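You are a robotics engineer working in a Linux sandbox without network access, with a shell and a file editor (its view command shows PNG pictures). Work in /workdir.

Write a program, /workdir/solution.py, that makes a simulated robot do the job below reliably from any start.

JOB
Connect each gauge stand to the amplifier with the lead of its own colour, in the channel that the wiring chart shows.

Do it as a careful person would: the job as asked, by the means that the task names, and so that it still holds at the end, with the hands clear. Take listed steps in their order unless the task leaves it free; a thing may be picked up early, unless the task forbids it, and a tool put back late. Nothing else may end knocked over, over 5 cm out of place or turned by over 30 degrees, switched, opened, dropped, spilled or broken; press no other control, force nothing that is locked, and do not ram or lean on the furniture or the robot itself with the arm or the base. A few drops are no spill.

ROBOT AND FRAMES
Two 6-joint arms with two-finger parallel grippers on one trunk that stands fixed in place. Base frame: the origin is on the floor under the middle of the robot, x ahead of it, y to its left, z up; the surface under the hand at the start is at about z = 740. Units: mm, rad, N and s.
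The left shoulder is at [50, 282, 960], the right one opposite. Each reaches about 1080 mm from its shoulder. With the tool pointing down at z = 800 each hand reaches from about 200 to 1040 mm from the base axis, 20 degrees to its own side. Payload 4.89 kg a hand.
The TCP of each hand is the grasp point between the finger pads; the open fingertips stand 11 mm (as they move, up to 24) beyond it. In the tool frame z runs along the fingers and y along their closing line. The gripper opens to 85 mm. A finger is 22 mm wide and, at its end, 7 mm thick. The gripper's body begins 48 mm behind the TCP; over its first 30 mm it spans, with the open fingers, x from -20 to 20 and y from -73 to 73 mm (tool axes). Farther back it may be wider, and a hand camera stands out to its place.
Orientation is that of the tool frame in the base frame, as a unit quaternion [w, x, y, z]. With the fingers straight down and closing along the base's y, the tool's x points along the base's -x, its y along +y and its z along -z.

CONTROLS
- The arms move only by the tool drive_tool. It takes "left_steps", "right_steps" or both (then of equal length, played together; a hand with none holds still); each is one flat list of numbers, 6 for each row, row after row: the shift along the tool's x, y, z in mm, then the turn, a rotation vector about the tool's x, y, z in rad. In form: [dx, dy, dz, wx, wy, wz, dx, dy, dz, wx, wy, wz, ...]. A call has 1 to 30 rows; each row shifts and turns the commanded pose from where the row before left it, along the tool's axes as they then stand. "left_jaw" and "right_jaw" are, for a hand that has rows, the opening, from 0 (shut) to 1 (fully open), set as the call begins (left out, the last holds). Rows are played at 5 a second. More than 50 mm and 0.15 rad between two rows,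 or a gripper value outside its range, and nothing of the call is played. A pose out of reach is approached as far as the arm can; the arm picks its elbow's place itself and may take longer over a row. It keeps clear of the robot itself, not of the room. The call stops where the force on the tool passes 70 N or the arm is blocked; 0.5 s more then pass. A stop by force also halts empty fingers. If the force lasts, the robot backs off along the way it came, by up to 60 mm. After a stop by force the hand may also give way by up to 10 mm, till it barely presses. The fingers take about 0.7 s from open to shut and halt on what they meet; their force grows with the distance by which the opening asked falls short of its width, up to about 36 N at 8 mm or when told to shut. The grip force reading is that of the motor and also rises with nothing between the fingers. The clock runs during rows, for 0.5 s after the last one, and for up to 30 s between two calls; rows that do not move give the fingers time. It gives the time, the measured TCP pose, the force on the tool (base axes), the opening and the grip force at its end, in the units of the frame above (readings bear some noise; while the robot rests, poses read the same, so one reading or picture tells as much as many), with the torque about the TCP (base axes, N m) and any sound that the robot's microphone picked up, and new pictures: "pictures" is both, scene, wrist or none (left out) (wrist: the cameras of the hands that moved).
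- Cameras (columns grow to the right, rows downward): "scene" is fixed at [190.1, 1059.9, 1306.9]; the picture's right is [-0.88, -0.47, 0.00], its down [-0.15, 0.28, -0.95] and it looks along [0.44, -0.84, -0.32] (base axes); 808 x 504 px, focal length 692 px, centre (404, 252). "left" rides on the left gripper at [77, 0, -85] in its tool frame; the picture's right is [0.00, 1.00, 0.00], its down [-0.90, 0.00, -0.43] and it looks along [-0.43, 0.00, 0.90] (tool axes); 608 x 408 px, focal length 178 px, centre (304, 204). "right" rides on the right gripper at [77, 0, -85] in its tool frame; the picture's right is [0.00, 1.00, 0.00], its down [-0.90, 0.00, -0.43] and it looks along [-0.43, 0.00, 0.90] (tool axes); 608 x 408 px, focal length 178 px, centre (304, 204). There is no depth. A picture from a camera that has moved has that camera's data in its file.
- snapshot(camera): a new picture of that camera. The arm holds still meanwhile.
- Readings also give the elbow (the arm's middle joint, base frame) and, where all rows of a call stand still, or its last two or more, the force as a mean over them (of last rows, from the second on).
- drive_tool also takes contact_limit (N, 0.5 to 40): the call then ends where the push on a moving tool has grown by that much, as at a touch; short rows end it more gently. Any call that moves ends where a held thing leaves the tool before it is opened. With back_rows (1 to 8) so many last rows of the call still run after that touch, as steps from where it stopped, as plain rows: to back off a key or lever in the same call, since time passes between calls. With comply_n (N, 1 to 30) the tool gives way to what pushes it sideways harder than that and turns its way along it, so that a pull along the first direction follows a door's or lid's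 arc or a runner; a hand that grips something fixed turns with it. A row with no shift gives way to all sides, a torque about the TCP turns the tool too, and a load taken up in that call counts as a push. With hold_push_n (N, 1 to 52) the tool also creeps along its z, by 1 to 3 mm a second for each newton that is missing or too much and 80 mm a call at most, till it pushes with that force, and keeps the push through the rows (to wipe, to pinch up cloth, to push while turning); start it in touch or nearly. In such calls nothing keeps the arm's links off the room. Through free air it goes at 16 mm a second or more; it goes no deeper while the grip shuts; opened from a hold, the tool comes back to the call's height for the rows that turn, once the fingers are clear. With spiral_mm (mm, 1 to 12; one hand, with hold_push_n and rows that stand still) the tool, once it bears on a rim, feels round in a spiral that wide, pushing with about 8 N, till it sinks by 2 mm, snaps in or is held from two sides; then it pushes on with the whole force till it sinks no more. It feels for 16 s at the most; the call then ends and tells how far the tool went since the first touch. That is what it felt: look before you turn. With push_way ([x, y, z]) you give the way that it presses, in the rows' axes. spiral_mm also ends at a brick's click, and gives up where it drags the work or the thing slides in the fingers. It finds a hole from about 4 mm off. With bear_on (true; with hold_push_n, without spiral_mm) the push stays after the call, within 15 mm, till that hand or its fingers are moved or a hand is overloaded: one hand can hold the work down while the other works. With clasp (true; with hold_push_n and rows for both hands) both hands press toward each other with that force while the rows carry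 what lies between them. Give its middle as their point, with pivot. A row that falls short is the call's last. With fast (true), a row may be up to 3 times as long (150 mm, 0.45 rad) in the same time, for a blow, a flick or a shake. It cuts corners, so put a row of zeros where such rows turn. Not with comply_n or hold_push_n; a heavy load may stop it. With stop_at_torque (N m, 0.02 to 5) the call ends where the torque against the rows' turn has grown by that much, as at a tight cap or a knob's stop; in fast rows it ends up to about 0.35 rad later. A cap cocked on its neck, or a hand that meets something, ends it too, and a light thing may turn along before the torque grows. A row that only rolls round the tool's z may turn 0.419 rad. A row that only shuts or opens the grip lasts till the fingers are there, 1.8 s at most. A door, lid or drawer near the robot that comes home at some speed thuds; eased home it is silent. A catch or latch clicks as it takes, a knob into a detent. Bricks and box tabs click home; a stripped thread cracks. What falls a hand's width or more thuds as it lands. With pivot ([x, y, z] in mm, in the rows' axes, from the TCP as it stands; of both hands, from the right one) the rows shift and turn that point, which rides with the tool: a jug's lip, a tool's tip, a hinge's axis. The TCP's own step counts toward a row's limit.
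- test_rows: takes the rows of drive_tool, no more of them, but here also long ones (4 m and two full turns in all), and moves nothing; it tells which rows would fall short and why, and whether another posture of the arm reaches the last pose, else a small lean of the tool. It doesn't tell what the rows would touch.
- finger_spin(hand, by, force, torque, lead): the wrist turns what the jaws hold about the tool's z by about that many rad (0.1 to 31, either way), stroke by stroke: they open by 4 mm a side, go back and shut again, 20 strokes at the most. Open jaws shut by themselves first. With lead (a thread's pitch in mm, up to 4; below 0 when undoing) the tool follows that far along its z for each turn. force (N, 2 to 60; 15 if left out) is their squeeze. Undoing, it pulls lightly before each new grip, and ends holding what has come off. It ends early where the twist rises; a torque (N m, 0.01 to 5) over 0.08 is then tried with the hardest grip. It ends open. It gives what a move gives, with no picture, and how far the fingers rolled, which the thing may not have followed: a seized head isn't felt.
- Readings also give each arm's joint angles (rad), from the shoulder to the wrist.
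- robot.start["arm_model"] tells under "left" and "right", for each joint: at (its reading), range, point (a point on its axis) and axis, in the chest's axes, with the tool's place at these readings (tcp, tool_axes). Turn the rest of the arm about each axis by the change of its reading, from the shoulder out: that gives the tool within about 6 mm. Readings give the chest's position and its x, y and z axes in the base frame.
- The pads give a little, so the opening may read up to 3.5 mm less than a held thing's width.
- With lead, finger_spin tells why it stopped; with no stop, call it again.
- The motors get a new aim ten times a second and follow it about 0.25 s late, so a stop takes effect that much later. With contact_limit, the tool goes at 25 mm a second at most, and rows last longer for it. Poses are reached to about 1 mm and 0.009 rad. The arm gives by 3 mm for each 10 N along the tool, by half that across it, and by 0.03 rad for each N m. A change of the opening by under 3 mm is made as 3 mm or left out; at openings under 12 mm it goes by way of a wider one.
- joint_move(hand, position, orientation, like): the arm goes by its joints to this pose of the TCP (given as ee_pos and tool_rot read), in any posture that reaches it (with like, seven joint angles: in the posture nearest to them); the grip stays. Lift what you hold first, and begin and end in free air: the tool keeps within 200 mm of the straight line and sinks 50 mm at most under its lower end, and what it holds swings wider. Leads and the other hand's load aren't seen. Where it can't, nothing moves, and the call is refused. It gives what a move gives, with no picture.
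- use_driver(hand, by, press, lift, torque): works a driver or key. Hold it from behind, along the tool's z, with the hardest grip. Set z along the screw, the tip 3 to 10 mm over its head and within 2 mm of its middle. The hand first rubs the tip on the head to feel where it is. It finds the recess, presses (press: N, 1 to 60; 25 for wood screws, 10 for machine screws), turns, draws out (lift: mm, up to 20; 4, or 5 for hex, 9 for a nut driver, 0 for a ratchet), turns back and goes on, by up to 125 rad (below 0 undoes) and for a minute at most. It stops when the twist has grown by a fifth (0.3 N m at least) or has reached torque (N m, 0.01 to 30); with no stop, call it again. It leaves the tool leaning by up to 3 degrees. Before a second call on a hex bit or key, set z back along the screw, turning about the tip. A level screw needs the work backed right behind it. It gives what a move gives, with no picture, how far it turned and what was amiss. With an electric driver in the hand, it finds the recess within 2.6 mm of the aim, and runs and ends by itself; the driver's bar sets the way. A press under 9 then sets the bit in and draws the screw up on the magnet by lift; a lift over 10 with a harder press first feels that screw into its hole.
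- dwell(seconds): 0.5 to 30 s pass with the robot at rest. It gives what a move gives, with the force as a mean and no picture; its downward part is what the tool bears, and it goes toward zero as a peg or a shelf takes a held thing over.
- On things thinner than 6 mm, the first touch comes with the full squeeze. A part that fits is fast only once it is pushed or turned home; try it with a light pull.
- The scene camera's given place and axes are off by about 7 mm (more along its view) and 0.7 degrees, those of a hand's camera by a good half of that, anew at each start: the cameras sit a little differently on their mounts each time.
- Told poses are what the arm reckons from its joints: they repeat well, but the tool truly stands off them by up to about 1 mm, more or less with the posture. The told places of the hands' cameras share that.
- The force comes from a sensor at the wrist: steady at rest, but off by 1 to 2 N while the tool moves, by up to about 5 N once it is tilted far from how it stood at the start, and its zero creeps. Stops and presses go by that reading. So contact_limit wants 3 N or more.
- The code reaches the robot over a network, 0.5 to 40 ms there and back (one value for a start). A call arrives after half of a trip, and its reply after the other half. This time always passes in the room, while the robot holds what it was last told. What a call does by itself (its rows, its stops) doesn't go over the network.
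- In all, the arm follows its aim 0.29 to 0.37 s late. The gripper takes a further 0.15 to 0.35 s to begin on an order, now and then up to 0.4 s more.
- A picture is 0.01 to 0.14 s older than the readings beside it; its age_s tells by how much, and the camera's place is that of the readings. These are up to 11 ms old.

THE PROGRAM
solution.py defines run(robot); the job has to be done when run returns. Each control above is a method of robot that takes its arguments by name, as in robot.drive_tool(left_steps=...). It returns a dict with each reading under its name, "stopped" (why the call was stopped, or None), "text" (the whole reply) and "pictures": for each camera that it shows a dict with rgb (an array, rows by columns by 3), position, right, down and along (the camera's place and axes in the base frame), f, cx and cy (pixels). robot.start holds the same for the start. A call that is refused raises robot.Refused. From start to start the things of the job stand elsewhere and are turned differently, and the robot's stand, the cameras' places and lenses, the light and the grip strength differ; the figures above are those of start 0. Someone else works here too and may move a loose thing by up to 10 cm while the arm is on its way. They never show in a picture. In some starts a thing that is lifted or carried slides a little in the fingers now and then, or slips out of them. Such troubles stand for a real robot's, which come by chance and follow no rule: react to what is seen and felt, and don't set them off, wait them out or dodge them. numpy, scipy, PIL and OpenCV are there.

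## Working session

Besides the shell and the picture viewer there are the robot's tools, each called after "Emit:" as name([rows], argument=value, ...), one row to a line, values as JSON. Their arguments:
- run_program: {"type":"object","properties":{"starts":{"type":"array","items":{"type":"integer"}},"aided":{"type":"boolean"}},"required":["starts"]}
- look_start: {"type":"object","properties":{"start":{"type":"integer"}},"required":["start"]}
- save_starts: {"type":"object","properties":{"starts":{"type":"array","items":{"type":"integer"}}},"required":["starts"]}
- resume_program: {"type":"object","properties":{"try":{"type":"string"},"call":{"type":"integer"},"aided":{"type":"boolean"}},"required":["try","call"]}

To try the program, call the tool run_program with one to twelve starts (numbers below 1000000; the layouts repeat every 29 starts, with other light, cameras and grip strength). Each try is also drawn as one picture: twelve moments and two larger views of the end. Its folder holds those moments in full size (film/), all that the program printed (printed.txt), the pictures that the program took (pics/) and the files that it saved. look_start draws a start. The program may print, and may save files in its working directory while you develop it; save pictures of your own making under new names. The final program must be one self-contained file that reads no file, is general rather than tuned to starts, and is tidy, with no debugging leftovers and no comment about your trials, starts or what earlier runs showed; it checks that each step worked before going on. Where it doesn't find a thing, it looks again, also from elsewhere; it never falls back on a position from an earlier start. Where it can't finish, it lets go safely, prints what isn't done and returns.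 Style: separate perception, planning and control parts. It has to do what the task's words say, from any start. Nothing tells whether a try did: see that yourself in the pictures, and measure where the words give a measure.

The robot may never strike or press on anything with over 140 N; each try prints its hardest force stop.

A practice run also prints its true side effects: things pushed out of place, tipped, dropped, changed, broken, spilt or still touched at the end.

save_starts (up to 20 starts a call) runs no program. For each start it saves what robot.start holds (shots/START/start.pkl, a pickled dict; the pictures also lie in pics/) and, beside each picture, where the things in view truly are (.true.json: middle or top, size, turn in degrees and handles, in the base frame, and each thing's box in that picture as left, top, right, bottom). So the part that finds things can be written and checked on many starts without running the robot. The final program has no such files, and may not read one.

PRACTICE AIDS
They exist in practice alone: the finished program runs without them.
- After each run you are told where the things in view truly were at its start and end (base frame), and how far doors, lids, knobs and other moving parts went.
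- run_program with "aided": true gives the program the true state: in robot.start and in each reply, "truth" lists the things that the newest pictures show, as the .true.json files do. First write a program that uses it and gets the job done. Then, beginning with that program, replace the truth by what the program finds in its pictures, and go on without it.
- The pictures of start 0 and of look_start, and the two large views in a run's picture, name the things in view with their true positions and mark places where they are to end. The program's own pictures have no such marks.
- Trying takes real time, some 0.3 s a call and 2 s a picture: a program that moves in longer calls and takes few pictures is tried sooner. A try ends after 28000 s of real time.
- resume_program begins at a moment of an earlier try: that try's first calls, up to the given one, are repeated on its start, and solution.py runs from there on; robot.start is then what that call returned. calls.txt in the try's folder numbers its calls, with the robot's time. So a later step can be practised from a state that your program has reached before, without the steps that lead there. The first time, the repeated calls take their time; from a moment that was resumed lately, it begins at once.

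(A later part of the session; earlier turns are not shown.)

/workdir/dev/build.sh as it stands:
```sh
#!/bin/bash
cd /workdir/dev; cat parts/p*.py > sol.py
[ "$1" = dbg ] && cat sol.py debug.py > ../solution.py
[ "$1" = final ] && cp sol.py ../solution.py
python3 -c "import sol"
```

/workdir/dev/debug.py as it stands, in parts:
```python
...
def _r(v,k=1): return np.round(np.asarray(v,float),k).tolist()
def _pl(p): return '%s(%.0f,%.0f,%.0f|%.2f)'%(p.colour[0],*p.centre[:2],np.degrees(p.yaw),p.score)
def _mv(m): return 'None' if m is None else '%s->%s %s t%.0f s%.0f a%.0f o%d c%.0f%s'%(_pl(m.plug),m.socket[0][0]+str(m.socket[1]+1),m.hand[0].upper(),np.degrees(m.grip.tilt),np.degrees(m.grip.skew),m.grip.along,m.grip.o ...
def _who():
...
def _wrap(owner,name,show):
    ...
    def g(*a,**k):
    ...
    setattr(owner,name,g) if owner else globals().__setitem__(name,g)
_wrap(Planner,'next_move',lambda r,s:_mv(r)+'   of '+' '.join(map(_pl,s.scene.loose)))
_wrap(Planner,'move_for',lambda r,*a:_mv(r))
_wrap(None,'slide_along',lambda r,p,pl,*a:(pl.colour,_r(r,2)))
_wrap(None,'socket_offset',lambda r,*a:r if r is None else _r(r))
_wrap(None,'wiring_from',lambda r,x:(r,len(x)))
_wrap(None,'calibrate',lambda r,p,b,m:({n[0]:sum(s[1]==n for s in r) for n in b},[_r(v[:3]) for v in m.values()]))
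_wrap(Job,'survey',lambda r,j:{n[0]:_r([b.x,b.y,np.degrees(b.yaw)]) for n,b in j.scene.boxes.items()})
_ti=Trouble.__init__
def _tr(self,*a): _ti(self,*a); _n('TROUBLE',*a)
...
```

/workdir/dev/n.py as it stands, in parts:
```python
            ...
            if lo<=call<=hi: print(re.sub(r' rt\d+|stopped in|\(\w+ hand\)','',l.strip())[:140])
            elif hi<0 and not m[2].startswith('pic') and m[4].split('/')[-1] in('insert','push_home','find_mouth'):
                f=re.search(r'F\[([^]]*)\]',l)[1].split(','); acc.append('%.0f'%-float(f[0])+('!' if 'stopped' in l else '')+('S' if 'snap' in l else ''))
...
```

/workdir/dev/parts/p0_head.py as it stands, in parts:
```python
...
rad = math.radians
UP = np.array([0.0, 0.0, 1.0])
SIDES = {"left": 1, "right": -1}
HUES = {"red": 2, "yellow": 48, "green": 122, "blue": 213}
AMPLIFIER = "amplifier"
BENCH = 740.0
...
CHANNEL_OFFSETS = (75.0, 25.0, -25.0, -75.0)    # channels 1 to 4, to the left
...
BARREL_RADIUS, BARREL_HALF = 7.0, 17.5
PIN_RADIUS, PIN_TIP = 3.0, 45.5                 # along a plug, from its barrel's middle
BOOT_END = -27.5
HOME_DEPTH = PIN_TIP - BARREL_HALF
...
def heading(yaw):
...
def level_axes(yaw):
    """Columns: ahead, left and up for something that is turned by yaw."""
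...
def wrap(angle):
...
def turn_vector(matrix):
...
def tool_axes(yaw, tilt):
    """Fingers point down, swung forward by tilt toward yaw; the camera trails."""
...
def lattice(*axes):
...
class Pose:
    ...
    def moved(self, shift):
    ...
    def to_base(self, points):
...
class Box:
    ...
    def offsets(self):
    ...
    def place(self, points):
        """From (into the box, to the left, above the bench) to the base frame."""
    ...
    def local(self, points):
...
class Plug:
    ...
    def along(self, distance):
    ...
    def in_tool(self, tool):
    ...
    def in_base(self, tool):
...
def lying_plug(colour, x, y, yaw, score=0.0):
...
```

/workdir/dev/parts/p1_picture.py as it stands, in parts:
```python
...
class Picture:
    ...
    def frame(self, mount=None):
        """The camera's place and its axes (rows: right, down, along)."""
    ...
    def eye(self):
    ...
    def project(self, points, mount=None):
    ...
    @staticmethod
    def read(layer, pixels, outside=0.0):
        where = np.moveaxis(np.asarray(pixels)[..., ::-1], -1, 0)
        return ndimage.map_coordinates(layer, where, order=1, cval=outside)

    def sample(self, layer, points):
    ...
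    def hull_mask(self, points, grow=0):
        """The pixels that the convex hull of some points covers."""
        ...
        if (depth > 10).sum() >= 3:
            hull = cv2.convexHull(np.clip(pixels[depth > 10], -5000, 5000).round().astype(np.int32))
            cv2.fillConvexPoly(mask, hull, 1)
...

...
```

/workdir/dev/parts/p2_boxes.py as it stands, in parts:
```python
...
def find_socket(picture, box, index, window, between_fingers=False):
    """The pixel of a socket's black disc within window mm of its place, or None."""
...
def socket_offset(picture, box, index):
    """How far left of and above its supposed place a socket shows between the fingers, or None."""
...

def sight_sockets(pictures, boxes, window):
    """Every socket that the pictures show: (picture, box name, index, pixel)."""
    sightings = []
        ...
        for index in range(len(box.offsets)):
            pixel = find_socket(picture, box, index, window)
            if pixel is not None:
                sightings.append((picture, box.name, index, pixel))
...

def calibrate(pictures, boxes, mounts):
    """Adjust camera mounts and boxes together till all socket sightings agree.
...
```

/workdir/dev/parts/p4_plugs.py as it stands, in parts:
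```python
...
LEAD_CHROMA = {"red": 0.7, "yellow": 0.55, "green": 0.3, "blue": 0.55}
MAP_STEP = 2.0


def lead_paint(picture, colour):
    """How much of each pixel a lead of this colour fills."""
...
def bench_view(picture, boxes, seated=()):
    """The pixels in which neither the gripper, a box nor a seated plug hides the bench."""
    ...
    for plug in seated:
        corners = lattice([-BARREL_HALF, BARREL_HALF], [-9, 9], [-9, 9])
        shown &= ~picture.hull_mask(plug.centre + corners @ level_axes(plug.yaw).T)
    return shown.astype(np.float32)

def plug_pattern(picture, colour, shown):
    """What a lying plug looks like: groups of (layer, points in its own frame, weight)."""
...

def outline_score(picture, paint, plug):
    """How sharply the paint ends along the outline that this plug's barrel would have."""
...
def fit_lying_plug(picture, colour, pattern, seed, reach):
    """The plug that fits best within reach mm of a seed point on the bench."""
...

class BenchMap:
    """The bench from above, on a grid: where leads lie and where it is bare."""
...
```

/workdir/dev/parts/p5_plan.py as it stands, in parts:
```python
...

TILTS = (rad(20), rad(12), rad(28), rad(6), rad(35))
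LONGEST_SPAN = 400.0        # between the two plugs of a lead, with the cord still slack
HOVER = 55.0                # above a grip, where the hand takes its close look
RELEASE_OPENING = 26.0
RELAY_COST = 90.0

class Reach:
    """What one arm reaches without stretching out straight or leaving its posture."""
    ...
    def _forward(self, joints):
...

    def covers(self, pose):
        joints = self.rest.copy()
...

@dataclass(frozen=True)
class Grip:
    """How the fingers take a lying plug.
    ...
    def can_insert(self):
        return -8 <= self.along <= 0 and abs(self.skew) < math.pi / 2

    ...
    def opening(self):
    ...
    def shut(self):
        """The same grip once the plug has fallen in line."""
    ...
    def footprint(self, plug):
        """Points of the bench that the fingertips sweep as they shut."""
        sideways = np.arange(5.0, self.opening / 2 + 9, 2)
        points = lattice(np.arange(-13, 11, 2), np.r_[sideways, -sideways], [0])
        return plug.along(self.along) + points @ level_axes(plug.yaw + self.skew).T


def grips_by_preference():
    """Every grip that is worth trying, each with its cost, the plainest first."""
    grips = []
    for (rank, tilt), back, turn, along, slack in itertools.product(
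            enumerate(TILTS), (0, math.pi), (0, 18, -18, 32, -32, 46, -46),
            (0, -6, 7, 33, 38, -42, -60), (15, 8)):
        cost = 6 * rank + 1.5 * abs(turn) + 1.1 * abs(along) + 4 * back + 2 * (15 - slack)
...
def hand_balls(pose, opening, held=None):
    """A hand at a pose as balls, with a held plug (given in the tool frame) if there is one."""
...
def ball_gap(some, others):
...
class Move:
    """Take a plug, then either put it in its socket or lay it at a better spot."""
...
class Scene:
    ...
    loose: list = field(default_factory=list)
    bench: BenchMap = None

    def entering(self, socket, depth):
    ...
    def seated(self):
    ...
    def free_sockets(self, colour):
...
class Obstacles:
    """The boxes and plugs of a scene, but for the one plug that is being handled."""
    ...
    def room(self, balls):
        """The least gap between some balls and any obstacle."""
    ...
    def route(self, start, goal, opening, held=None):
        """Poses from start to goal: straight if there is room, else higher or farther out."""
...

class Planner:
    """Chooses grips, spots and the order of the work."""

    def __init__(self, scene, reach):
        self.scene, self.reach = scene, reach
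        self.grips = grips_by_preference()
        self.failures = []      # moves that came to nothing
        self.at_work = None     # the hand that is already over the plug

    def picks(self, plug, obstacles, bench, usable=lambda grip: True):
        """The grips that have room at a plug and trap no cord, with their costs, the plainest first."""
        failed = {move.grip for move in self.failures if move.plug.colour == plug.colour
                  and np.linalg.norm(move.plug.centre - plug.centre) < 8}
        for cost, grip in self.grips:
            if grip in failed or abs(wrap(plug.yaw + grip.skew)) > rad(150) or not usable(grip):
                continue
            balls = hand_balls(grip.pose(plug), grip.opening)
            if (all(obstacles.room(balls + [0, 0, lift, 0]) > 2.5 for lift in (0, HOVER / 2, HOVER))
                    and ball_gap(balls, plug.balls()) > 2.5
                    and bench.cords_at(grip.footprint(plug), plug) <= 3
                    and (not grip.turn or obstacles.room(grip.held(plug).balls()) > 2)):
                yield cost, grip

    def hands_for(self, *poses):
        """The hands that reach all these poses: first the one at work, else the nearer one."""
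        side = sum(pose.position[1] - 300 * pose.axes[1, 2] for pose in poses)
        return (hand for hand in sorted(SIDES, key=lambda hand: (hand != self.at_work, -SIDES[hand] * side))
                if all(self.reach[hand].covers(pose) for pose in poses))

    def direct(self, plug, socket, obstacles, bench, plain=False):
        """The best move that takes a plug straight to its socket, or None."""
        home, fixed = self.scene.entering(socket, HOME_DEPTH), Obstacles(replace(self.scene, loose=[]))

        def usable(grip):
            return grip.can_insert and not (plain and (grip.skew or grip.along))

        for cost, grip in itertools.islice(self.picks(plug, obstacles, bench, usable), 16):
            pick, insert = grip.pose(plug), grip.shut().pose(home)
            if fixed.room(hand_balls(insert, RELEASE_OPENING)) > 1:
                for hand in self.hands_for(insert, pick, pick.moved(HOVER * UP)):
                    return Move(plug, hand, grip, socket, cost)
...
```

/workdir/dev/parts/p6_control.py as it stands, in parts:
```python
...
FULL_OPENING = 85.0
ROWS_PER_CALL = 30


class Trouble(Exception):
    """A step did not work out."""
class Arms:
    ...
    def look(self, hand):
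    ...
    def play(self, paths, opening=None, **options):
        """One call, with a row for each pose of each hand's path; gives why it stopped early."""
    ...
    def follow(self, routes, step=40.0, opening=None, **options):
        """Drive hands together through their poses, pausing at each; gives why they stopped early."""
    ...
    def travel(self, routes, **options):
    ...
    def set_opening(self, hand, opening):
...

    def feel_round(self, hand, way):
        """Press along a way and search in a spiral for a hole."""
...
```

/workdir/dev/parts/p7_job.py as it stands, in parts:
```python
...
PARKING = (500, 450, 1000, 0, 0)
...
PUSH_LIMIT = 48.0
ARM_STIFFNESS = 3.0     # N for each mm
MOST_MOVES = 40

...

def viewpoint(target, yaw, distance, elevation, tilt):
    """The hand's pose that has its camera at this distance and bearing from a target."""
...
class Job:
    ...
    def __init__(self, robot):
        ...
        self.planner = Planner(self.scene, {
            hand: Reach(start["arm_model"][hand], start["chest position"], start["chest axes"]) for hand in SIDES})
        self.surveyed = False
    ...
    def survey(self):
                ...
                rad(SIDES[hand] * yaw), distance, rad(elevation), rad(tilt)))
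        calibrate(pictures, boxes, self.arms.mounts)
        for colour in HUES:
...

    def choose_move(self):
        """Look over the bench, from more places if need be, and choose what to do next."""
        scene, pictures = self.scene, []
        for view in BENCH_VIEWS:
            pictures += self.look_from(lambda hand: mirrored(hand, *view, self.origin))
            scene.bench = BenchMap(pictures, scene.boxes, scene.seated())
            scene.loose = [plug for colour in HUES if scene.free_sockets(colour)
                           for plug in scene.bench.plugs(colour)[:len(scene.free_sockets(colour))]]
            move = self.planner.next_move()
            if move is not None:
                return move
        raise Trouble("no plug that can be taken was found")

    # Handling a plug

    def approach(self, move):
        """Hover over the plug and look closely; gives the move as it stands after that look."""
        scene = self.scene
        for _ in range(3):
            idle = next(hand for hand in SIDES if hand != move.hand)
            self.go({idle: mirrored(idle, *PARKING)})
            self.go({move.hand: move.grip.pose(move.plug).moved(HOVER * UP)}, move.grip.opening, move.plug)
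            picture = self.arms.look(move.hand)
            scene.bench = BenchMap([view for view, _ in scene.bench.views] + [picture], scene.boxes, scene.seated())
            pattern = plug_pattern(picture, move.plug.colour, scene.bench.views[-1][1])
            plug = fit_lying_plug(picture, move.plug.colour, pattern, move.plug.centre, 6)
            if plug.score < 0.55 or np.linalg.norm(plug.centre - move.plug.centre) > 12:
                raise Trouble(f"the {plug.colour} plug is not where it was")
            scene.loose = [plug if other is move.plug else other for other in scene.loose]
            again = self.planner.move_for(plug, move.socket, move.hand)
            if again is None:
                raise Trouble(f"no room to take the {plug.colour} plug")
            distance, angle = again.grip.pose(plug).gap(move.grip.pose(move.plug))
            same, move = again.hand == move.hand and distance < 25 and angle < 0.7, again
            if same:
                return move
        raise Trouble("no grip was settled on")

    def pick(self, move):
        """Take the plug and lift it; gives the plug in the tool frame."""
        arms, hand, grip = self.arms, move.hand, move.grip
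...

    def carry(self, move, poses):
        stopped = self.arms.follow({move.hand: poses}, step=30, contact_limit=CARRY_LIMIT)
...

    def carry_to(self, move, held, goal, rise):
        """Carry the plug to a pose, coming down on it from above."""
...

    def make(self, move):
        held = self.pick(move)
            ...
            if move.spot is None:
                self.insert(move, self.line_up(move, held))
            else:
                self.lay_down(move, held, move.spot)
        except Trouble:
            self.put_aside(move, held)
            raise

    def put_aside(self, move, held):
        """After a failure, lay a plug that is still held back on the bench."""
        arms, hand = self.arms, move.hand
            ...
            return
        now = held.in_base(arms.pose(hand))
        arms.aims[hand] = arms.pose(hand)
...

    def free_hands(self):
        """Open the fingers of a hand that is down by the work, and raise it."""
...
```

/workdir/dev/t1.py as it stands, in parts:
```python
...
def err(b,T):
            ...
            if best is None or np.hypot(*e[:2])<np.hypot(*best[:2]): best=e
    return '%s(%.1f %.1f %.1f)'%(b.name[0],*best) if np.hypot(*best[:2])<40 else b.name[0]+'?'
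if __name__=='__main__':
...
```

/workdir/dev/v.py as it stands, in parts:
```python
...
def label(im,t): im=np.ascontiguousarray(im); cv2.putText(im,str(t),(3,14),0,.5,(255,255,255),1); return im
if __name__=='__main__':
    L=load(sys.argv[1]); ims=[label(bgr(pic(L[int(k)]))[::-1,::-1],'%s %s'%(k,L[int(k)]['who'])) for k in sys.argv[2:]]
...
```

View /workdir/dev/m0.png

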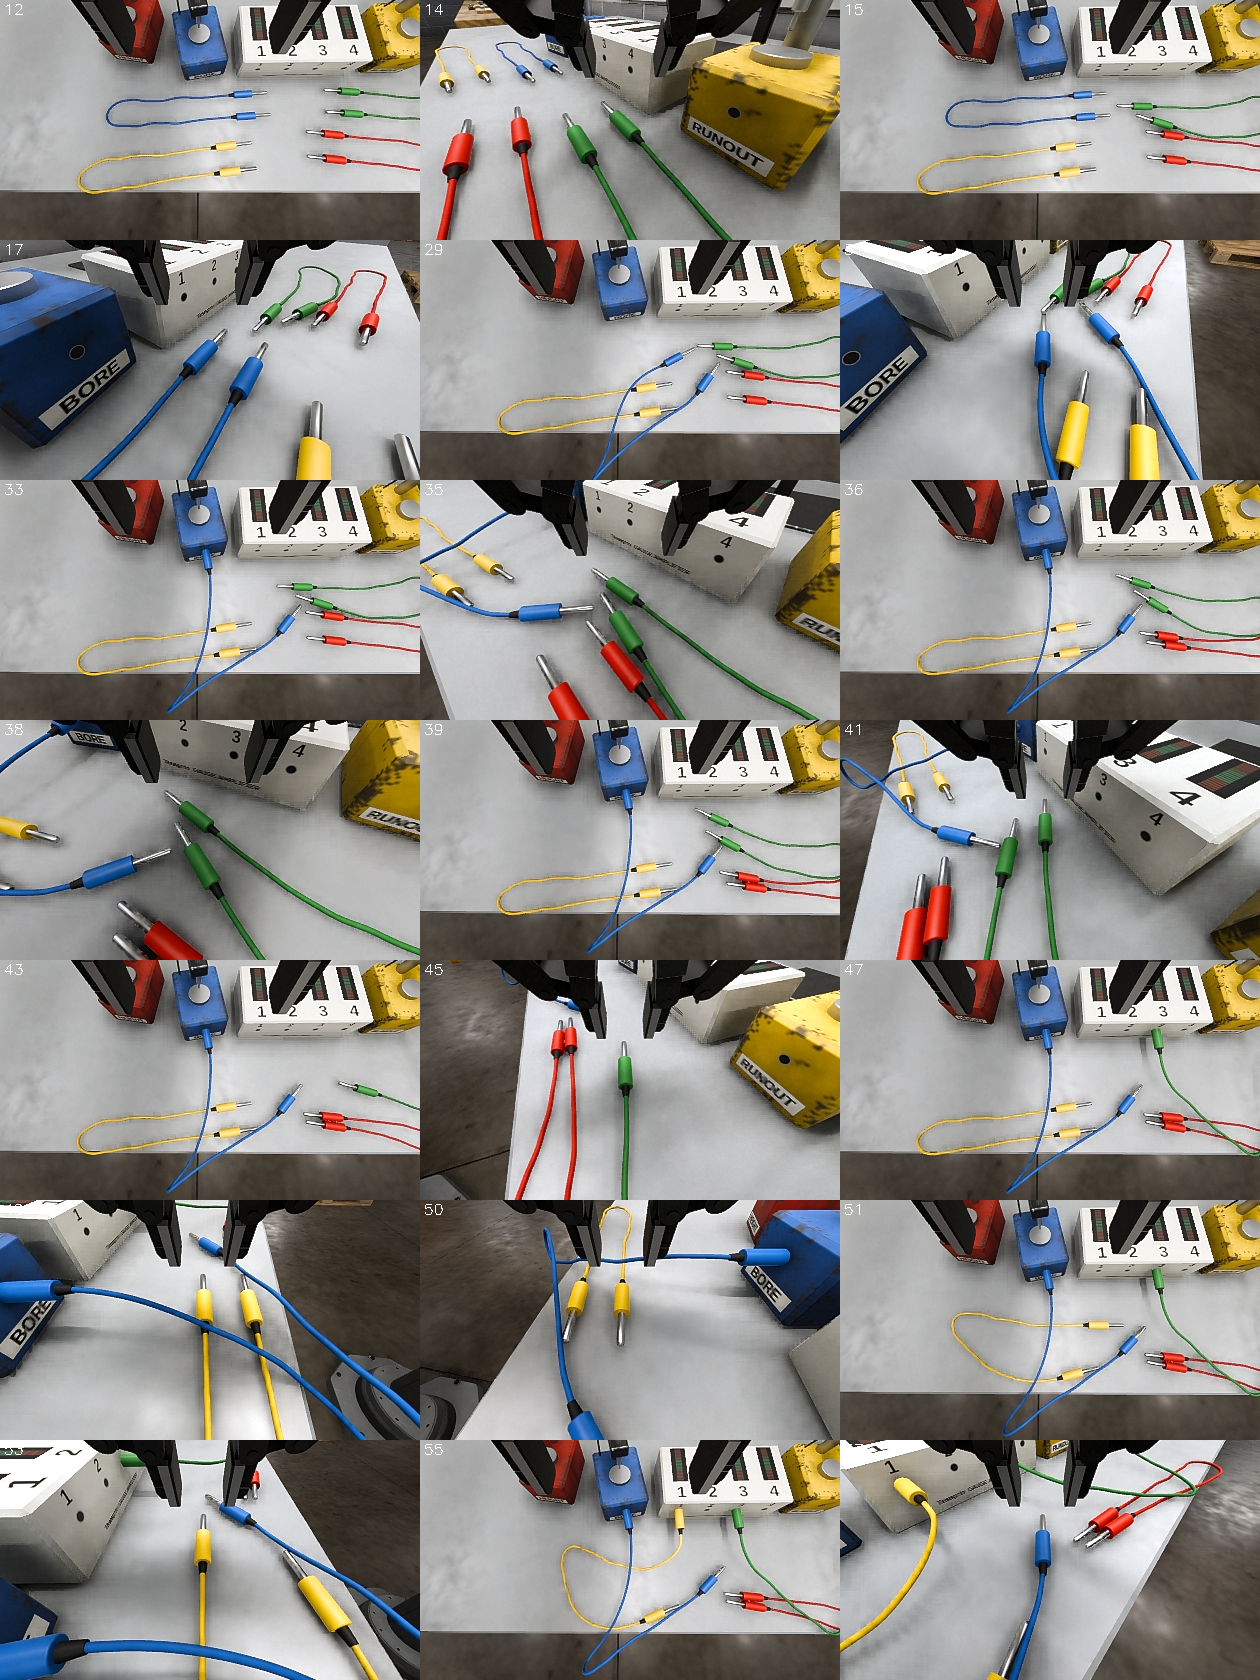

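```bash
cd /workdir/dev; python3 - <<'EOF'
import re
def sub(s,a,b,new):
    i=s.index(a); j=s.index(b,i) if b else len(s); return s[:i]+new+s[j:]
p='parts/p4_plugs.py'; s=open(p).read()
s=sub(s,'class BenchMap:',None,'''class BenchView:
    """Pictures of the bench taken while nothing moved, and what they show together."""

    def __init__(self, boxes, seated):
        self.boxes, self.seated = boxes, seated
        self.pictures, self.shown, self.cords = [], [], []
        xs, ys = np.arange(480, 1000, MAP_STEP), np.arange(-700, 700, MAP_STEP)
        self.grid = lattice(xs, ys, [BENCH + BARREL_RADIUS]).reshape(len(xs), len(ys), 3)

    def add(self, picture):
        self.pictures.append(picture)
        self.shown.append(bench_view(picture, self.boxes, self.seated))

    def plugs(self, colour, least=0.62):
        """The lying plugs of a colour, the surest first."""
        fits = []
        for picture, shown in zip(self.pictures, self.shown):
            pattern = plug_pattern(picture, colour, shown)
            pixels, depth = picture.project(self.grid)
            mass = cv2.GaussianBlur(picture.read(pattern[1][0], pixels) * (depth > 20), (0, 0), 6 / MAP_STEP)
            peaks = np.argwhere((mass == ndimage.maximum_filter(mass, 11)) & (mass > 0.3))
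            for cell in sorted(peaks, key=lambda c: -mass[tuple(c)])[:6]:
                plug = fit_lying_plug(picture, colour, pattern, self.grid[tuple(cell)], 9)
                if plug.score > least:
                    fits.append((plug.score - np.linalg.norm(plug.centre - picture.eye) / 1500, plug))
        found = []
        for _, plug in sorted(fits, key=lambda fit: -fit[0]):
            if all(np.linalg.norm(plug.centre - other.centre) > 12 for other in found):
                found.append(plug)
        return found

    def mark_cords(self, loose):
        """Note for each pixel the colours of cord that it shows or may hide, one bit each."""
        self.cords = []
        for picture, shown in zip(self.pictures, self.shown):
            bits = np.zeros(shown.shape, np.uint8)
            for bit, colour in enumerate(HUES):
                paint = lead_paint(picture, colour) > 0.22
                for plug in loose:
                    if plug.colour == colour:
                        paint &= ~picture.hull_mask(barrel_rims(plug), grow=3)
                bits |= paint.astype(np.uint8) << bit
            self.cords.append(np.where(shown > 0, bits, HIDDEN))

    def _agreed(self, points):
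        """The bits that all pictures have at these points."""
        agreed = np.full(points.shape[:-1], HIDDEN)
        for picture, bits in zip(self.pictures, self.cords):
            pixels, depth = picture.project(points)
            agreed &= np.where(depth > 20, picture.read(bits, pixels, outside=HIDDEN, order=0), HIDDEN)
        return agreed

    def cords_over(self, points):
        """For points of the bench: whether a cord lies on them, or hangs above them."""
        agreed = self._agreed(points[..., None, :] * [1, 1, 0] + np.outer(BENCH + np.arange(3, 52, 6), UP))
        return ((agreed > 0) & (agreed < HIDDEN)).any(axis=-1)

    def bare(self):
        """A map of the cells where plain bench shows and no cord is."""
        plain = np.zeros(self.grid.shape[:2], bool)
        for picture, shown in zip(self.pictures, self.shown):
            pixels, depth = picture.project(self.grid * [1, 1, 0] + BENCH * UP)
            plain |= (picture.read(picture.pale * shown, pixels) > 0.62) & (depth > 20)
        return plain & ~self.cords_over(self.grid)

    def cells(self, points):
        cells = np.round((points[..., :2] - self.grid[0, 0, :2]) / MAP_STEP).astype(int)
        return tuple(np.moveaxis(np.clip(cells, 0, np.array(self.grid.shape[:2]) - 1), -1, 0))


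def boot_slide(picture, plug, reach):
    """How far along its axis a plug's black boot shows from its supposed place, and how clearly."""
    dark = np.clip((0.65 - picture.bright) / 0.3, 0, 1) * (1 - picture.colour[plug.colour])
    side = np.cross(plug.axis, picture.eye - plug.along(BOOT_END))
    side /= np.linalg.norm(side)
    slides = np.arange(-reach, reach + 0.1, 0.25)

    def mean(layer, first, last):
        line = plug.along(slides[:, None] + np.linspace(first, last, 12)) + 3.2 * np.cross(side, plug.axis)
        return np.mean([picture.sample(layer, line + aside * side) for aside in (-1, 0, 1)], axis=(0, 2))

    scores = (mean(dark, BOOT_END, -BARREL_HALF) - 0.5 * mean(dark, BOOT_END - 5, BOOT_END)
              + 0.5 * (mean(picture.colour[plug.colour], -BARREL_HALF, -BARREL_HALF + 8) - 1))
    return slides[np.argmax(scores)], scores.max()


''')
s=sub(s,'def outline_score(','    hull = cv2','''def barrel_rims(plug):
    """Points round both ends of a more or less level plug's barrel."""
    angles = np.arange(24) * math.pi / 12
    across = heading(plug.yaw + math.pi / 2)
    rim = np.outer(np.cos(angles), across) + np.outer(np.sin(angles), np.cross(plug.axis, across))
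    return (plug.along(np.array([[-BARREL_HALF], [BARREL_HALF]])) + BARREL_RADIUS * rim).reshape(-1, 3)


def outline_score(picture, paint, plug):
    """How sharply the paint ends along the outline that this plug's barrel would have."""
    pixels, _ = picture.project(barrel_rims(plug))
''')
s=s.replace("MAP_STEP = 2.0\n","MAP_STEP = 2.0\nHIDDEN = 255\n")
s=s.replace('''        corners = lattice([-BARREL_HALF, BARREL_HALF], [-9, 9], [-9, 9])
        shown &= ~picture.hull_mask(plug.centre + corners @ level_axes(plug.yaw).T)
''','''        shown &= ~picture.hull_mask(barrel_rims(plug), grow=3)
''')
open(p,'w').write(s)

p='parts/p1_picture.py'; s=open(p).read()
s=s.replace("def read(layer, pixels, outside=0.0):","def read(layer, pixels, outside=0.0, order=1):").replace("order=1, cval","order=order, cval")
open(p,'w').write(s)

p='parts/p2_boxes.py'; s=open(p).read()
s=s.replace('''def sight_sockets(pictures, boxes, window):
    """Every socket that''','''def sight_sockets(pictures, boxes, filled, window):
    """Every empty socket that''')
s=s.replace("pixel = find_socket(picture, box, index, window)\n            if","pixel = None if (box.name, index) in filled else find_socket(picture, box, index, window)\n            if")
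s=s.replace("def calibrate(pictures, boxes, mounts):","def calibrate(pictures, boxes, mounts, filled):").replace("sight_sockets(pictures, boxes, window)","sight_sockets(pictures, boxes, filled, window)")
open(p,'w').write(s)

p='parts/p5_plan.py'; s=open(p).read()
s=s.replace("TILTS = (rad(20), rad(12), rad(28), rad(6), rad(35))","TILTS = (rad(20), rad(28), rad(13), rad(35))")
s=s.replace("RELAY_COST = 90.0","RELAY_COST = 120.0")
s=sub(s,'    def covers(self, pose):','@dataclass(frozen=True)','''    def links(self, pose):
        """The forearm and wrist as balls when the hand is at a pose; None if it is out of reach."""
        joints = self.rest.copy()
        joints[6] += pose.angles[0]
        for _ in range(14):
            tool, points, axes = self._forward(joints)
            miss = np.r_[(pose.position - tool.position) / 300, turn_vector(pose.axes @ tool.axes.T)]
            if np.abs(miss).max() < 3e-3:
                chain = [*points[3:6], points[6] + 100 * axes[6]]
                centres = np.vstack([np.linspace(a, b, n) for a, b, n in zip(chain, chain[1:], (10, 4, 4))])
                return np.column_stack([centres, np.full(len(centres), 52.0)])
            slopes = np.vstack([np.cross(axes, tool.position - points).T / 300, axes.T])
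            change = slopes.T @ np.linalg.solve(slopes @ slopes.T + 1e-3 * np.eye(6), miss)
            joints = np.clip(joints + change * min(1, 0.5 / np.abs(change).max()), *self.limits.T)
        return None

    def covers(self, pose):
        return self.links(pose) is not None


''')
s=s.replace("return -8 <= self.along <= 0 and abs(self.skew) < math.pi / 2","return -8 <= self.along <= 2 and abs(self.skew) < rad(36)")
s=s.replace("(0, 18, -18, 32, -32, 46, -46),\n            (0, -6, 7, 33, 38, -42, -60)","(0, 15, -15, 25, -25, 34, -34, 46, -46),\n            (0, -6, 7, 33, 38, -42, -60)")
s=sub(s,'''        sideways = np.arange(5.0''','def grips_by_preference','''        sideways = np.arange(5.0, self.opening / 2 + 9, 2)
        points = lattice(np.arange(-13, 11, 2), np.r_[sideways, -sideways], [0])
        points = plug.along(self.along) + points @ level_axes(plug.yaw + self.skew).T
        return points[np.abs((points - plug.centre) @ heading(plug.yaw + math.pi / 2)) > 8]


''')
s=s.replace("    bench: BenchMap = None","    bench: BenchView = None")
s=sub(s,'class Planner:',None,'''class Planner:
    """Chooses grips, spots and the order of the work."""

    def __init__(self, scene, reach):
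        self.scene, self.reach = scene, reach
        self.grips = grips_by_preference()
        self.failures = []      # moves that came to nothing
        self.at_work = None     # the hand that is already over the plug
        self.cord_limit = 0     # how many points under the fingertips may have cord on them

    def picks(self, plug, obstacles, usable=lambda grip: True):
        """The grips that have room at a plug and trap no cord, with their costs, the plainest first."""
        failed = {replace(move.grip, slack=0) for move in self.failures if move.plug.colour == plug.colour
                  and np.linalg.norm(move.plug.centre - plug.centre) < 8}
        for cost, grip in self.grips:
            if not usable(grip) or replace(grip, slack=0) in failed or abs(wrap(plug.yaw + grip.skew)) > rad(150):
                continue
            balls = hand_balls(grip.pose(plug), grip.opening)
            if (all(obstacles.room(balls + [0, 0, lift, 0]) > 1.5 for lift in (0, HOVER / 2, HOVER))
                    and ball_gap(balls, plug.balls()) > 2.5
                    and (not grip.turn or obstacles.room(grip.held(plug).balls()) > 0)
                    and self.scene.bench.cords_over(grip.footprint(plug)).sum() <= self.cord_limit):
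                yield cost, grip

    def hands_for(self, *poses):
        """The hands that reach all these poses: first the one at work, else the nearer one."""
        side = sum(pose.position[1] - 300 * pose.axes[1, 2] for pose in poses)
        return (hand for hand in sorted(SIDES, key=lambda hand: (hand != self.at_work, -SIDES[hand] * side))
                if all(self.reach[hand].covers(pose) for pose in poses))

    def inserters(self, socket):
        """The hands and tilts with which a socket can be reached."""
        home, fixed = self.scene.entering(socket, HOME_DEPTH), Obstacles(replace(self.scene, loose=[]))
        poses = {tilt: Grip(tilt).pose(home) for tilt in TILTS}
        return [(hand, tilt) for tilt, pose in poses.items() if fixed.room(hand_balls(pose, RELEASE_OPENING)) > 1
                for hand in self.hands_for(pose)]

    def direct(self, plug, socket, obstacles):
        """The best move that takes a plug straight to its socket, or None."""
        inserters, home = self.inserters(socket), self.scene.entering(socket, HOME_DEPTH)
        for cost, grip in itertools.islice(self.picks(plug, obstacles, lambda grip: grip.can_insert), 30):
            pick = grip.pose(plug)
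            for hand in self.hands_for(pick, pick.moved(HOVER * UP), grip.shut().pose(home)):
                if (hand, grip.tilt) in inserters:
                    return Move(plug, hand, grip, socket, cost)
        return None

    def spot_for(self, move, obstacles):
        """A bare place that the move's hand reaches and from which the plug can go to its socket."""
        plug, bench, grip = move.plug, self.scene.bench, move.grip.shut()
        places = lattice(np.arange(520, 900, 12), np.arange(-480, 481, 20), plug.yaw + rad(30) * np.arange(-6, 6))
        places = places[(np.abs(wrap(places[:, 2])) < rad(115)) & (np.abs(wrap(places[:, 2] + grip.skew)) < rad(150))]
        costs = (np.linalg.norm(places[:, :2] - plug.centre[:2], axis=1)
                 + 0.4 * np.linalg.norm(places[:, :2] - self.scene.entering(move.socket, 0).centre[:2], axis=1)
                 + 80 * np.abs(wrap(places[:, 2] - plug.yaw)))
        for other in self.scene.seated():
            if other.colour == plug.colour:
                span = np.linalg.norm(places[:, :2] - other.centre[:2], axis=1)
                costs += 20 * np.clip(span - LONGEST_SPAN, 0, None)
        ahead, left, _ = np.vstack([lattice(range(-24, 25, 4), range(-28, 29, 4), [0]),
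                                    lattice(range(-48, 53, 4), (-8, -4, 0, 4, 8), [0])]).T
        cos, sin = np.cos(places[:, 2:]), np.sin(places[:, 2:])
        points = np.stack([places[:, :1] + cos * ahead - sin * left,
                           places[:, 1:2] + sin * ahead + cos * left], axis=-1)
        costs += 6 * (~bench.bare()[bench.cells(points)]).sum(axis=1)
        inserters = self.inserters(move.socket)
        for index in np.argsort(costs)[:1500]:
            spot = lying_plug(plug.colour, *places[index])
            # The cord may swing the plug part of the way back once it is let go.
            swung = lying_plug(plug.colour, *places[index, :2], spot.yaw + 0.6 * wrap(plug.yaw - spot.yaw))
            pose = grip.pose(spot)
            if (all(obstacles.room(hand_balls(Grip(TILTS[0]).pose(lying), 29)) > 10 for lying in (spot, swung))
                    and obstacles.room(np.vstack([hand_balls(pose, grip.opening), spot.balls()])) > 6
                    and self.reach[move.hand].covers(pose.moved(HOVER * UP))
                    and any(self.reach[hand].covers(Grip(tilt).pose(swung).moved([15, -20 * SIDES[hand], HOVER]))
                            for hand, tilt in inserters)):
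                return spot
        return None

    def relay(self, plug, socket, obstacles):
        """A move that only brings a plug to a better spot, or None."""
        tried = set()
        for cost, grip in itertools.islice(self.picks(plug, obstacles), 30):
            pick = grip.pose(plug)
            for hand in self.hands_for(pick, pick.moved(HOVER * UP)):
                kind = (hand, abs(grip.skew) > math.pi / 2)
                if kind not in tried:
                    tried.add(kind)
                    move = Move(plug, hand, grip, socket, cost + RELAY_COST)
                    move.spot = self.spot_for(move, obstacles)
                    if move.spot is not None:
                        return move
        return None

    def hindrance(self, plug, socket):
        """How much harder other plugs are to take once this socket is filled."""
        home = self.scene.entering(socket, HOME_DEPTH)
        overhang = np.column_stack([home.along(np.arange(-60, 16, 12.0)), np.full(7, 10.0)])
        total = 0.0
        for other in self.scene.loose:
            if other.colour != plug.colour and np.linalg.norm(other.centre - home.centre) < 150:
                options = list(itertools.islice(self.picks(other, Obstacles(self.scene, other)), 8))
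                left = [cost for cost, grip in options
                        if ball_gap(hand_balls(grip.pose(other), grip.opening), overhang) > 0]
                total += left[0] - options[0][0] if left else 200
        return total

    def urgency(self, plug, socket):
        """Low for what should go first.

        A lead that is begun is finished before another is disturbed. Plugged cords hang
        over what lies near the boxes, so that goes first.
        """
        depth = -self.scene.boxes[AMPLIFIER].local(plug.centre)[0]
        begun = len(self.scene.free_sockets(plug.colour)) == 1
        return 2.5 * depth - 600 * begun + FIRST_END * (socket[0] == AMPLIFIER and not begun)

    def move_for(self, plug, socket, hand):
        """The best move for one plug, with this hand if it will do."""
        self.at_work = hand
        obstacles = Obstacles(self.scene, plug)
        return self.direct(plug, socket, obstacles) or self.relay(plug, socket, obstacles)

    def next_move(self, cord_limit):
        self.at_work, self.cord_limit = None, cord_limit
        pairs = [(self.urgency(plug, socket), plug, socket)
                 for plug in self.scene.loose for socket in self.scene.free_sockets(plug.colour)]
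        best = (np.inf, None)
        for urgency, plug, socket in sorted(pairs, key=lambda pair: pair[0]):
            if urgency >= best[0]:
                break
            obstacles = Obstacles(self.scene, plug)
            move = self.direct(plug, socket, obstacles)
            if move is not None:
                move.cost += self.hindrance(plug, socket)
            elif urgency + RELAY_COST < best[0]:
                move = self.relay(plug, socket, obstacles)
            if move is not None and urgency + move.cost < best[0]:
                best = (urgency + move.cost, move)
        return best[1]

    def brace(self, socket, hand, other, pose):
        """Where a shut hand can press on the amplifier while the other, at a pose, pushes a plug in."""
        box, obstacles = self.scene.boxes[socket[0]], Obstacles(self.scene)
        arm = self.reach[other].links(pose)
        if arm is None:
            return None
        arm, best = np.vstack([arm, hand_balls(pose, 14)]), (12.0, None)
        for ahead, left, yaw, tilt in itertools.product((45, 85), (0, 0.5), (15, 40, 65, 90), (5, 20, 35)):
            axes = tool_axes(rad(-SIDES[hand] * yaw), rad(tilt))
            brace = Pose(box.place([ahead, left * box.offsets[socket[1]], 72]) - axes @ [11, 0, 24], axes)
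            links = self.reach[hand].links(brace.moved(BRACE_RISE * UP))
            if links is not None and all(obstacles.room(np.vstack([links, hand_balls(brace, 0)]) + [0, 0, lift, 0]) > 8
                                         for lift in (12, 50)):
                gap = min(ball_gap(np.vstack([links - [0, 0, BRACE_RISE, 0], hand_balls(brace, 0)])
                                   + [0, 0, lift, 0], arm) for lift in (0, BRACE_RISE))
                best = max(best, (min(gap, 60 + 10 * left), brace), key=lambda entry: entry[0])
        return best[1]


''')
s=s.replace("RELAY_COST = 120.0\n","RELAY_COST = 120.0\nFIRST_END = -60.0\nBRACE_RISE = 60.0\n")
open(p,'w').write(s)

p='parts/p6_control.py'; s=open(p).read()
s=sub(s,'    def feel_round(',None,'''    def bear_down(self, hand, force):
        """Press straight down, and keep pressing till this hand is moved again."""
        aim = self.aims[hand]
        self.play({hand: [aim] * 8}, hold_push_n=force, bear_on=True, push_way=(-UP @ aim.axes).tolist())
        self.aims[hand] = self.pose(hand).moved(-force / ARM_STIFFNESS * UP)


''')
s=s.replace("ROWS_PER_CALL = 30\n","ROWS_PER_CALL = 30\nARM_STIFFNESS = 3.0     # N for each mm\n")
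open(p,'w').write(s)

p='parts/p7_job.py'; s=open(p).read()
s=s.replace("ARM_STIFFNESS = 3.0     # N for each mm\n","BRACE_FORCE = 32.0\nCARRY_HEIGHT = 90.0\nPOKES = ((0, 0), (0, -2.2), (0, 2.2), (0, -4.2), (0, 4.2), (2, 0), (-2, 0))   # to the left and up\n")
s=s.replace("calibrate(pictures, boxes, self.arms.mounts)","calibrate(pictures, boxes, self.arms.mounts, self.scene.done)")
s=s.replace('''def viewpoint(''','''def other_hand(hand):
    return "left" if hand == "right" else "right"


def viewpoint(''')
s=sub(s,'    def choose_move(self):','    def carry(self','''    def choose_move(self):
        """Look over the bench, from more places if need be, and choose what to do next."""
        scene = self.scene
        scene.bench = BenchView(scene.boxes, scene.seated())
        for view in BENCH_VIEWS:
            for picture in self.look_from(lambda hand: mirrored(hand, *view, self.origin)):
                scene.bench.add(picture)
            scene.loose = [plug for colour in HUES if scene.free_sockets(colour)
                           for plug in scene.bench.plugs(colour)[:len(scene.free_sockets(colour))]]
            scene.bench.mark_cords(scene.loose)
            move = self.planner.next_move(3) or self.planner.next_move(25)
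            if move is not None:
                return move
        raise Trouble("no plug that can be taken was found")

    # Handling a plug

    def approach(self, move):
        """Hover over the plug and look closely; gives the move as it stands after that look."""
        scene = self.scene
        for _ in range(3):
            self.go({other_hand(move.hand): mirrored(other_hand(move.hand), *PARKING)})
            self.go({move.hand: move.grip.pose(move.plug).moved(HOVER * UP)}, move.grip.opening, move.plug)
            picture = self.arms.look(move.hand)
            scene.bench.add(picture)
            pattern = plug_pattern(picture, move.plug.colour, scene.bench.shown[-1])
            plug = fit_lying_plug(picture, move.plug.colour, pattern, move.plug.centre, 6)
            if plug.score < 0.55 or np.linalg.norm(plug.centre - move.plug.centre) > 12:
                raise Trouble(f"the {plug.colour} plug is not where it was")
            scene.loose = [plug if other is move.plug else other for other in scene.loose]
            scene.bench.mark_cords(scene.loose)
            again = self.planner.move_for(plug, move.socket, move.hand)
            if again is None:
                raise Trouble(f"no room to take the {plug.colour} plug")
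            distance, angle = again.grip.pose(plug).gap(move.grip.pose(move.plug))
            same, move = again.hand == move.hand and distance < 25 and angle < 0.7, again
            if same:
                return move
        raise Trouble("no grip was settled on")

    def pick(self, move):
        """Take the plug; gives it in the tool frame."""
        arms, hand, grip = self.arms, move.hand, move.grip
        pose = grip.pose(move.plug)
        self.go({hand: pose.moved(HOVER * UP)}, grip.opening, move.plug)
        arms.travel({hand: [pose.moved(19 * UP)]}, step=20)
        arms.follow({hand: [pose]}, step=3, contact_limit=5)
        if arms.pose(hand).position[2] > pose.position[2] + 2:
            raise Trouble("something lies under the fingers")
        arms.set_opening(hand, 0)
        if not -3.5 < arms.opening(hand) - grip.thickness < (1.5 if move.spot is None or not grip.turn else 10):
            raise Trouble(f"the fingers shut to {arms.opening(hand):.1f} mm, not on the plug alone")
        held = grip.held(move.plug).in_tool(arms.pose(hand))
        held.centre[1] = held.axis[1] = 0
        held.axis /= np.linalg.norm(held.axis)
        if move.spot is None:
            picture = arms.look(hand)
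            slide, clearness = boot_slide(picture, held.in_base(picture.tool), 12)
            if clearness > 0.3:
                held.centre = held.along(slide)
        return held

''')
s=sub(s,'    def carry_to(self','    def make(self','''    def carry_to(self, move, held, goal):
        """Lift the plug over the other leads, carry it across and come down on a pose."""
        start = self.arms.aims[move.hand]
        height = BENCH + 20 + (CARRY_HEIGHT if start.gap(goal)[0] > 120 else HOVER)
        start, above = (pose.moved(max(0, height - pose.position[2]) * UP) for pose in (start, goal))
        across = Obstacles(self.scene, move.plug).route(start, above, round(move.grip.thickness), held)
        self.carry(move, [start, *across, goal])

    def lay_down(self, move, held, spot):
        arms, pose = self.arms, move.grip.shut().pose(spot)
        self.carry_to(move, held, pose.moved(12 * UP))
        arms.follow({move.hand: [pose]}, step=3, contact_limit=4)
        self.release(move.hand)

    def release(self, hand):
        self.arms.set_opening(hand, max(RELEASE_OPENING, self.arms.opening(hand)))
        self.arms.shift(hand, HOVER * UP, step=15)

    def line_up(self, move, held):
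        """Hold the pin before the socket, and check in a picture that both are where they should be."""
        scene = self.scene
        box, index = scene.boxes[move.socket[0]], move.socket[1]
        self.carry_to(move, held, holding(held, scene.entering(move.socket, -22)).moved(-4 * UP))
        picture = self.arms.look(move.hand)
        slide, clearness = boot_slide(picture, held.in_base(picture.tool), 12)
        if clearness < 0.2 or abs(slide) > 3.5:
            raise Trouble(f"the {held.colour} plug has slid in the fingers")
        offset = socket_offset(picture, box, index)
        if offset is None:
            self.surveyed = False
            raise Trouble(f"no socket where that of the {box.name} box should be")
        box.x, box.y, _ = box.place([0, offset[0], 0])

    def depth(self, move, held):
        """How far the pin's tip is inside the box."""
        return self.scene.boxes[move.socket[0]].local(self.arms.pose(move.hand).to_base(held.along(PIN_TIP)))[0]

    def find_mouth(self, move, held):
        """Poke lightly at the socket and round it till the pin goes in."""
        arms, hand, entry = self.arms, move.hand, self.scene.entering(move.socket, -6)
        for left, up in POKES:
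            aside = level_axes(entry.yaw) @ [0, left, up]
            arms.travel({hand: [holding(held, entry).moved(aside)]}, step=8)
            arms.centre(hand, held.along(PIN_TIP), entry.along(PIN_TIP) + aside)
            arms.shift(hand, 15 * entry.axis, step=2, contact_limit=6)
            if self.depth(move, held) > 5:
                return
            arms.shift(hand, -5 * entry.axis)
        raise Trouble(f"the {held.colour} pin did not find its socket")

    def push(self, move, held, limit, overrun):
        """Push the plug on till it snaps, the force passes a limit or it is too far; then ease off."""
        arms, hand, way = self.arms, move.hand, self.scene.entering(move.socket, 0).axis
        rest, force = arms.force(hand) @ way, 0.0
        while not arms.snapped and force < limit and self.depth(move, held) < HOME_DEPTH + overrun:
            left = HOME_DEPTH - self.depth(move, held)
            arms.shift(hand, np.clip(min(0.7 * left, (limit - force) / ARM_STIFFNESS + 1), 1.5, 7) * way, step=2.5)
            force = rest - arms.force(hand) @ way
        arms.shift(hand, -force / ARM_STIFFNESS * way)

    def brace(self, move):
        """Hold the amplifier down with the free hand, if there is room for it."""
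        arms, hand = self.arms, other_hand(move.hand)
        pose = self.planner.brace(move.socket, hand, move.hand, arms.aims[move.hand])
        if pose is not None:
            self.go({hand: pose.moved(BRACE_RISE * UP)}, opening=0)
            arms.travel({hand: [pose.moved(10 * UP)]}, step=15)
            if arms.follow({hand: [pose.moved(-8 * UP)]}, step=3, contact_limit=6):
                arms.bear_down(hand, BRACE_FORCE)
        return pose

    def push_home(self, move, held):
        arms, (name, index) = self.arms, move.socket
        arms.snapped, braced = False, None
        if name == AMPLIFIER:
            self.push(move, held, 19 - abs(CHANNEL_OFFSETS[index]) / 13, 3)
            braced = None if arms.snapped else self.brace(move)
        if not arms.snapped:
            self.push(move, held, PUSH_LIMIT, 10)
        if braced:
            idle = other_hand(move.hand)
            arms.travel({idle: [braced.moved(BRACE_RISE * UP)]}, step=15)
            self.go({idle: mirrored(idle, *PARKING)}, opening=0)
        self.release(move.hand)
        self.scene.done.add(move.socket)
        if not arms.snapped:
            self.surveyed = False
            raise Trouble(f"the {held.colour} plug did not snap home")

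''')
s=s.replace('''                self.insert(move, self.line_up(move, held))
''','''                self.line_up(move, held)
                self.find_mouth(move, held)
''')
s=s.replace('''            self.put_aside(move, held)
            raise
''','''            self.put_aside(move, held)
            raise
        if move.spot is None:
            self.push_home(move, held)
''')
s=sub(s,'''        now = held.in_base''','    def free_hands','''        if move.spot is None and self.depth(move, held) > -15:
            arms.shift(hand, -20 * held.in_base(arms.pose(hand)).axis, step=5)
        now = held.in_base(arms.pose(hand))
        spot = self.planner.spot_for(replace(move, plug=now), Obstacles(self.scene, move.plug))
        self.lay_down(move, held, spot or move.plug)

''')
open(p,'w').write(s)

p='debug.py'; s=open(p).read()
s=s.replace("'slide_along'","'boot_slide'").replace("lambda r,s:_mv(r)+","lambda r,s,k:'lim%d '%k+_mv(r)+").replace("lambda r,p,b,m:","lambda r,p,b,m,f:")
s=s.replace("_ti=Trouble","_wrap(Planner,'brace',lambda r,*a:r and (_r(r.position,0),_r(np.degrees(r.angles),0)))\n_ti=Trouble")
open(p,'w').write(s)
p='n.py'; s=open(p).read()
s=s.replace("in('insert','push_home','find_mouth')","in('push','find_mouth')")
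open(p,'w').write(s)
EOF
./build.sh dbg; cat > t7.py <<'EOF'
from v import *
import time,truth
def _pl(p): return '%s(%.0f,%.0f,%.0f|%.2f)'%(p.colour[0],*p.centre[:2],np.degrees(p.yaw),p.score)
def _mv(m): return 'None' if m is None else '%s->%s %s t%.0f s%.0f a%.0f o%d c%.0f%s'%(_pl(m.plug),m.socket[0][0]+str(m.socket[1]+1),m.hand[0].upper(),np.degrees(m.grip.tilt),np.degrees(m.grip.skew),m.grip.along,m.grip.opening,m.cost,'' if m.spot is None else ' RELAY'+_pl(m.spot))
st=truth.start(0); reach={h:Reach(st['arm_model'][h],st['chest position'],st['chest axes']) for h in SIDES}
def setup(L,ks):
    sc=scene(L[ks[0]]); sc.bench=BenchView(sc.boxes,sc.seated())
    for k in ks: sc.bench.add(pic(L[k]))
    sc.loose=[p for c in HUES if sc.free_sockets(c) for p in sc.bench.plugs(c)[:len(sc.free_sockets(c))]]
    sc.bench.mark_cords(sc.loose); return sc,Planner(sc,reach)
if __name__=='__main__':
  for run in ('010_start0','010_start16'):
    L=load(run)
    for k,e in enumerate(L[:60]):
        if e['who']=='line_up':
            p=pic(e); g=Grip(p.tool.angles[1]); pl=lying_plug('red',0,0,0); h=pl.in_tool(g.pose(pl)).in_base(p.tool)
            print(run,k,max([(np.round(boot_slide(p,replace(h,colour=c),12)[::-1],2).tolist(),c) for c in HUES]))
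        if e['who'].startswith('choose') and e['hand']=='left' and run=='010_start16':
            t=time.time(); sc,pl=setup(L,[k,k+1]); t1=time.time(); m=pl.next_move(3); print(run,k,_mv(m),'%.1f %.1f'%(t1-t,time.time()-t1))
    for i in range(4):
        for h in SIDES:
            sc=scene(L[20]); pl=Planner(sc,reach); o='left' if h=='right' else 'right'; t=time.time()
            r=pl.brace((AMPLIFIER,i),o,h,Grip(rad(20)).pose(sc.entering((AMPLIFIER,i),14))); print(i,h,r and (sc.boxes[AMPLIFIER].local(r.position).round(),np.degrees(r.angles).round()),'%.1f'%(time.time()-t))
EOF
python3 t7.py
```

```text
010_start0 15 ([0.86, -0.5], 'green')
010_start0 29 ([0.84, -4.0], 'green')
010_start0 33 ([0.76, 0.0], 'blue')
010_start0 37 ([0.84, 0.0], 'green')
010_start0 41 ([0.72, -0.5], 'blue')
0 left (array([82., -4., 98.]), array([40., 35., -0.])) 0.1
0 right None 0.0
1 left (array([82., -4., 98.]), array([40., 35., -0.])) 0.1
1 right None 0.1
2 left (array([ 82., -16.,  98.]), array([40., 35., -0.])) 0.1
2 right (array([82., -9., 98.]), array([-65.,  35.,   0.])) 0.1
3 left None 0.1
3 right (array([81.,  2., 98.]), array([-40.,  35.,   0.])) 0.1
010_start16 12 g(846,-59,85|0.98)->a3 R t35 s-25 a0 o40 c56 1.2 0.2
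010_start16 15 b(840,141,-85|0.99)->b1 L t28 s34 a0 o46 c70 1.3 1.1
010_start16 18 ([0.79, -4.0], 'blue')
010_start16 29 b(794,125,-62|1.02)->b1 L t20 s0 a0 o29 c0 1.4 1.2
010_start16 32 ([0.87, -2.0], 'blue')
010_start16 33 b(752,70,-44|1.07)->a4 L t20 s0 a0 o29 c0 1.5 0.4
010_start16 36 b(752,70,-43|1.08)->a4 L t20 s0 a0 o29 c213 1.5 0.2
010_start16 39 b(752,69,-44|1.07)->a4 L t20 s0 a0 o29 c400 1.5 0.4
010_start16 42 ([0.83, 4.0], 'green')
010_start16 43 g(775,-73,72|1.00)->a3 R t20 s0 a0 o29 c0 1.6 0.1
010_start16 46 ([0.82, -1.0], 'green')
010_start16 47 b(752,69,-43|1.07)->a4 L t20 s0 a0 o29 c200 1.4 0.2
010_start16 51 b(751,67,-47|1.06)->a4 L t20 s0 a0 o29 c0 1.4 0.0
010_start16 54 ([0.84, -0.25], 'yellow')
010_start16 55 b(751,67,-48|1.07)->a4 L t20 s0 a0 o29 c0 1.3 0.0
010_start16 58 ([0.87, -0.25], 'blue')
0 left (array([81., -3., 98.]), array([40., 35., -0.])) 0.1
0 right None 0.1
1 left (array([81., -3., 98.]), array([40., 35., -0.])) 0.1
1 right None 0.1
2 left None 0.1
2 right (array([81.,  3., 98.]), array([-40.,  35.,   0.])) 0.1
3 left None 0.1
3 right (array([81.,  3., 98.]), array([-40.,  35.,   0.])) 0.1
```

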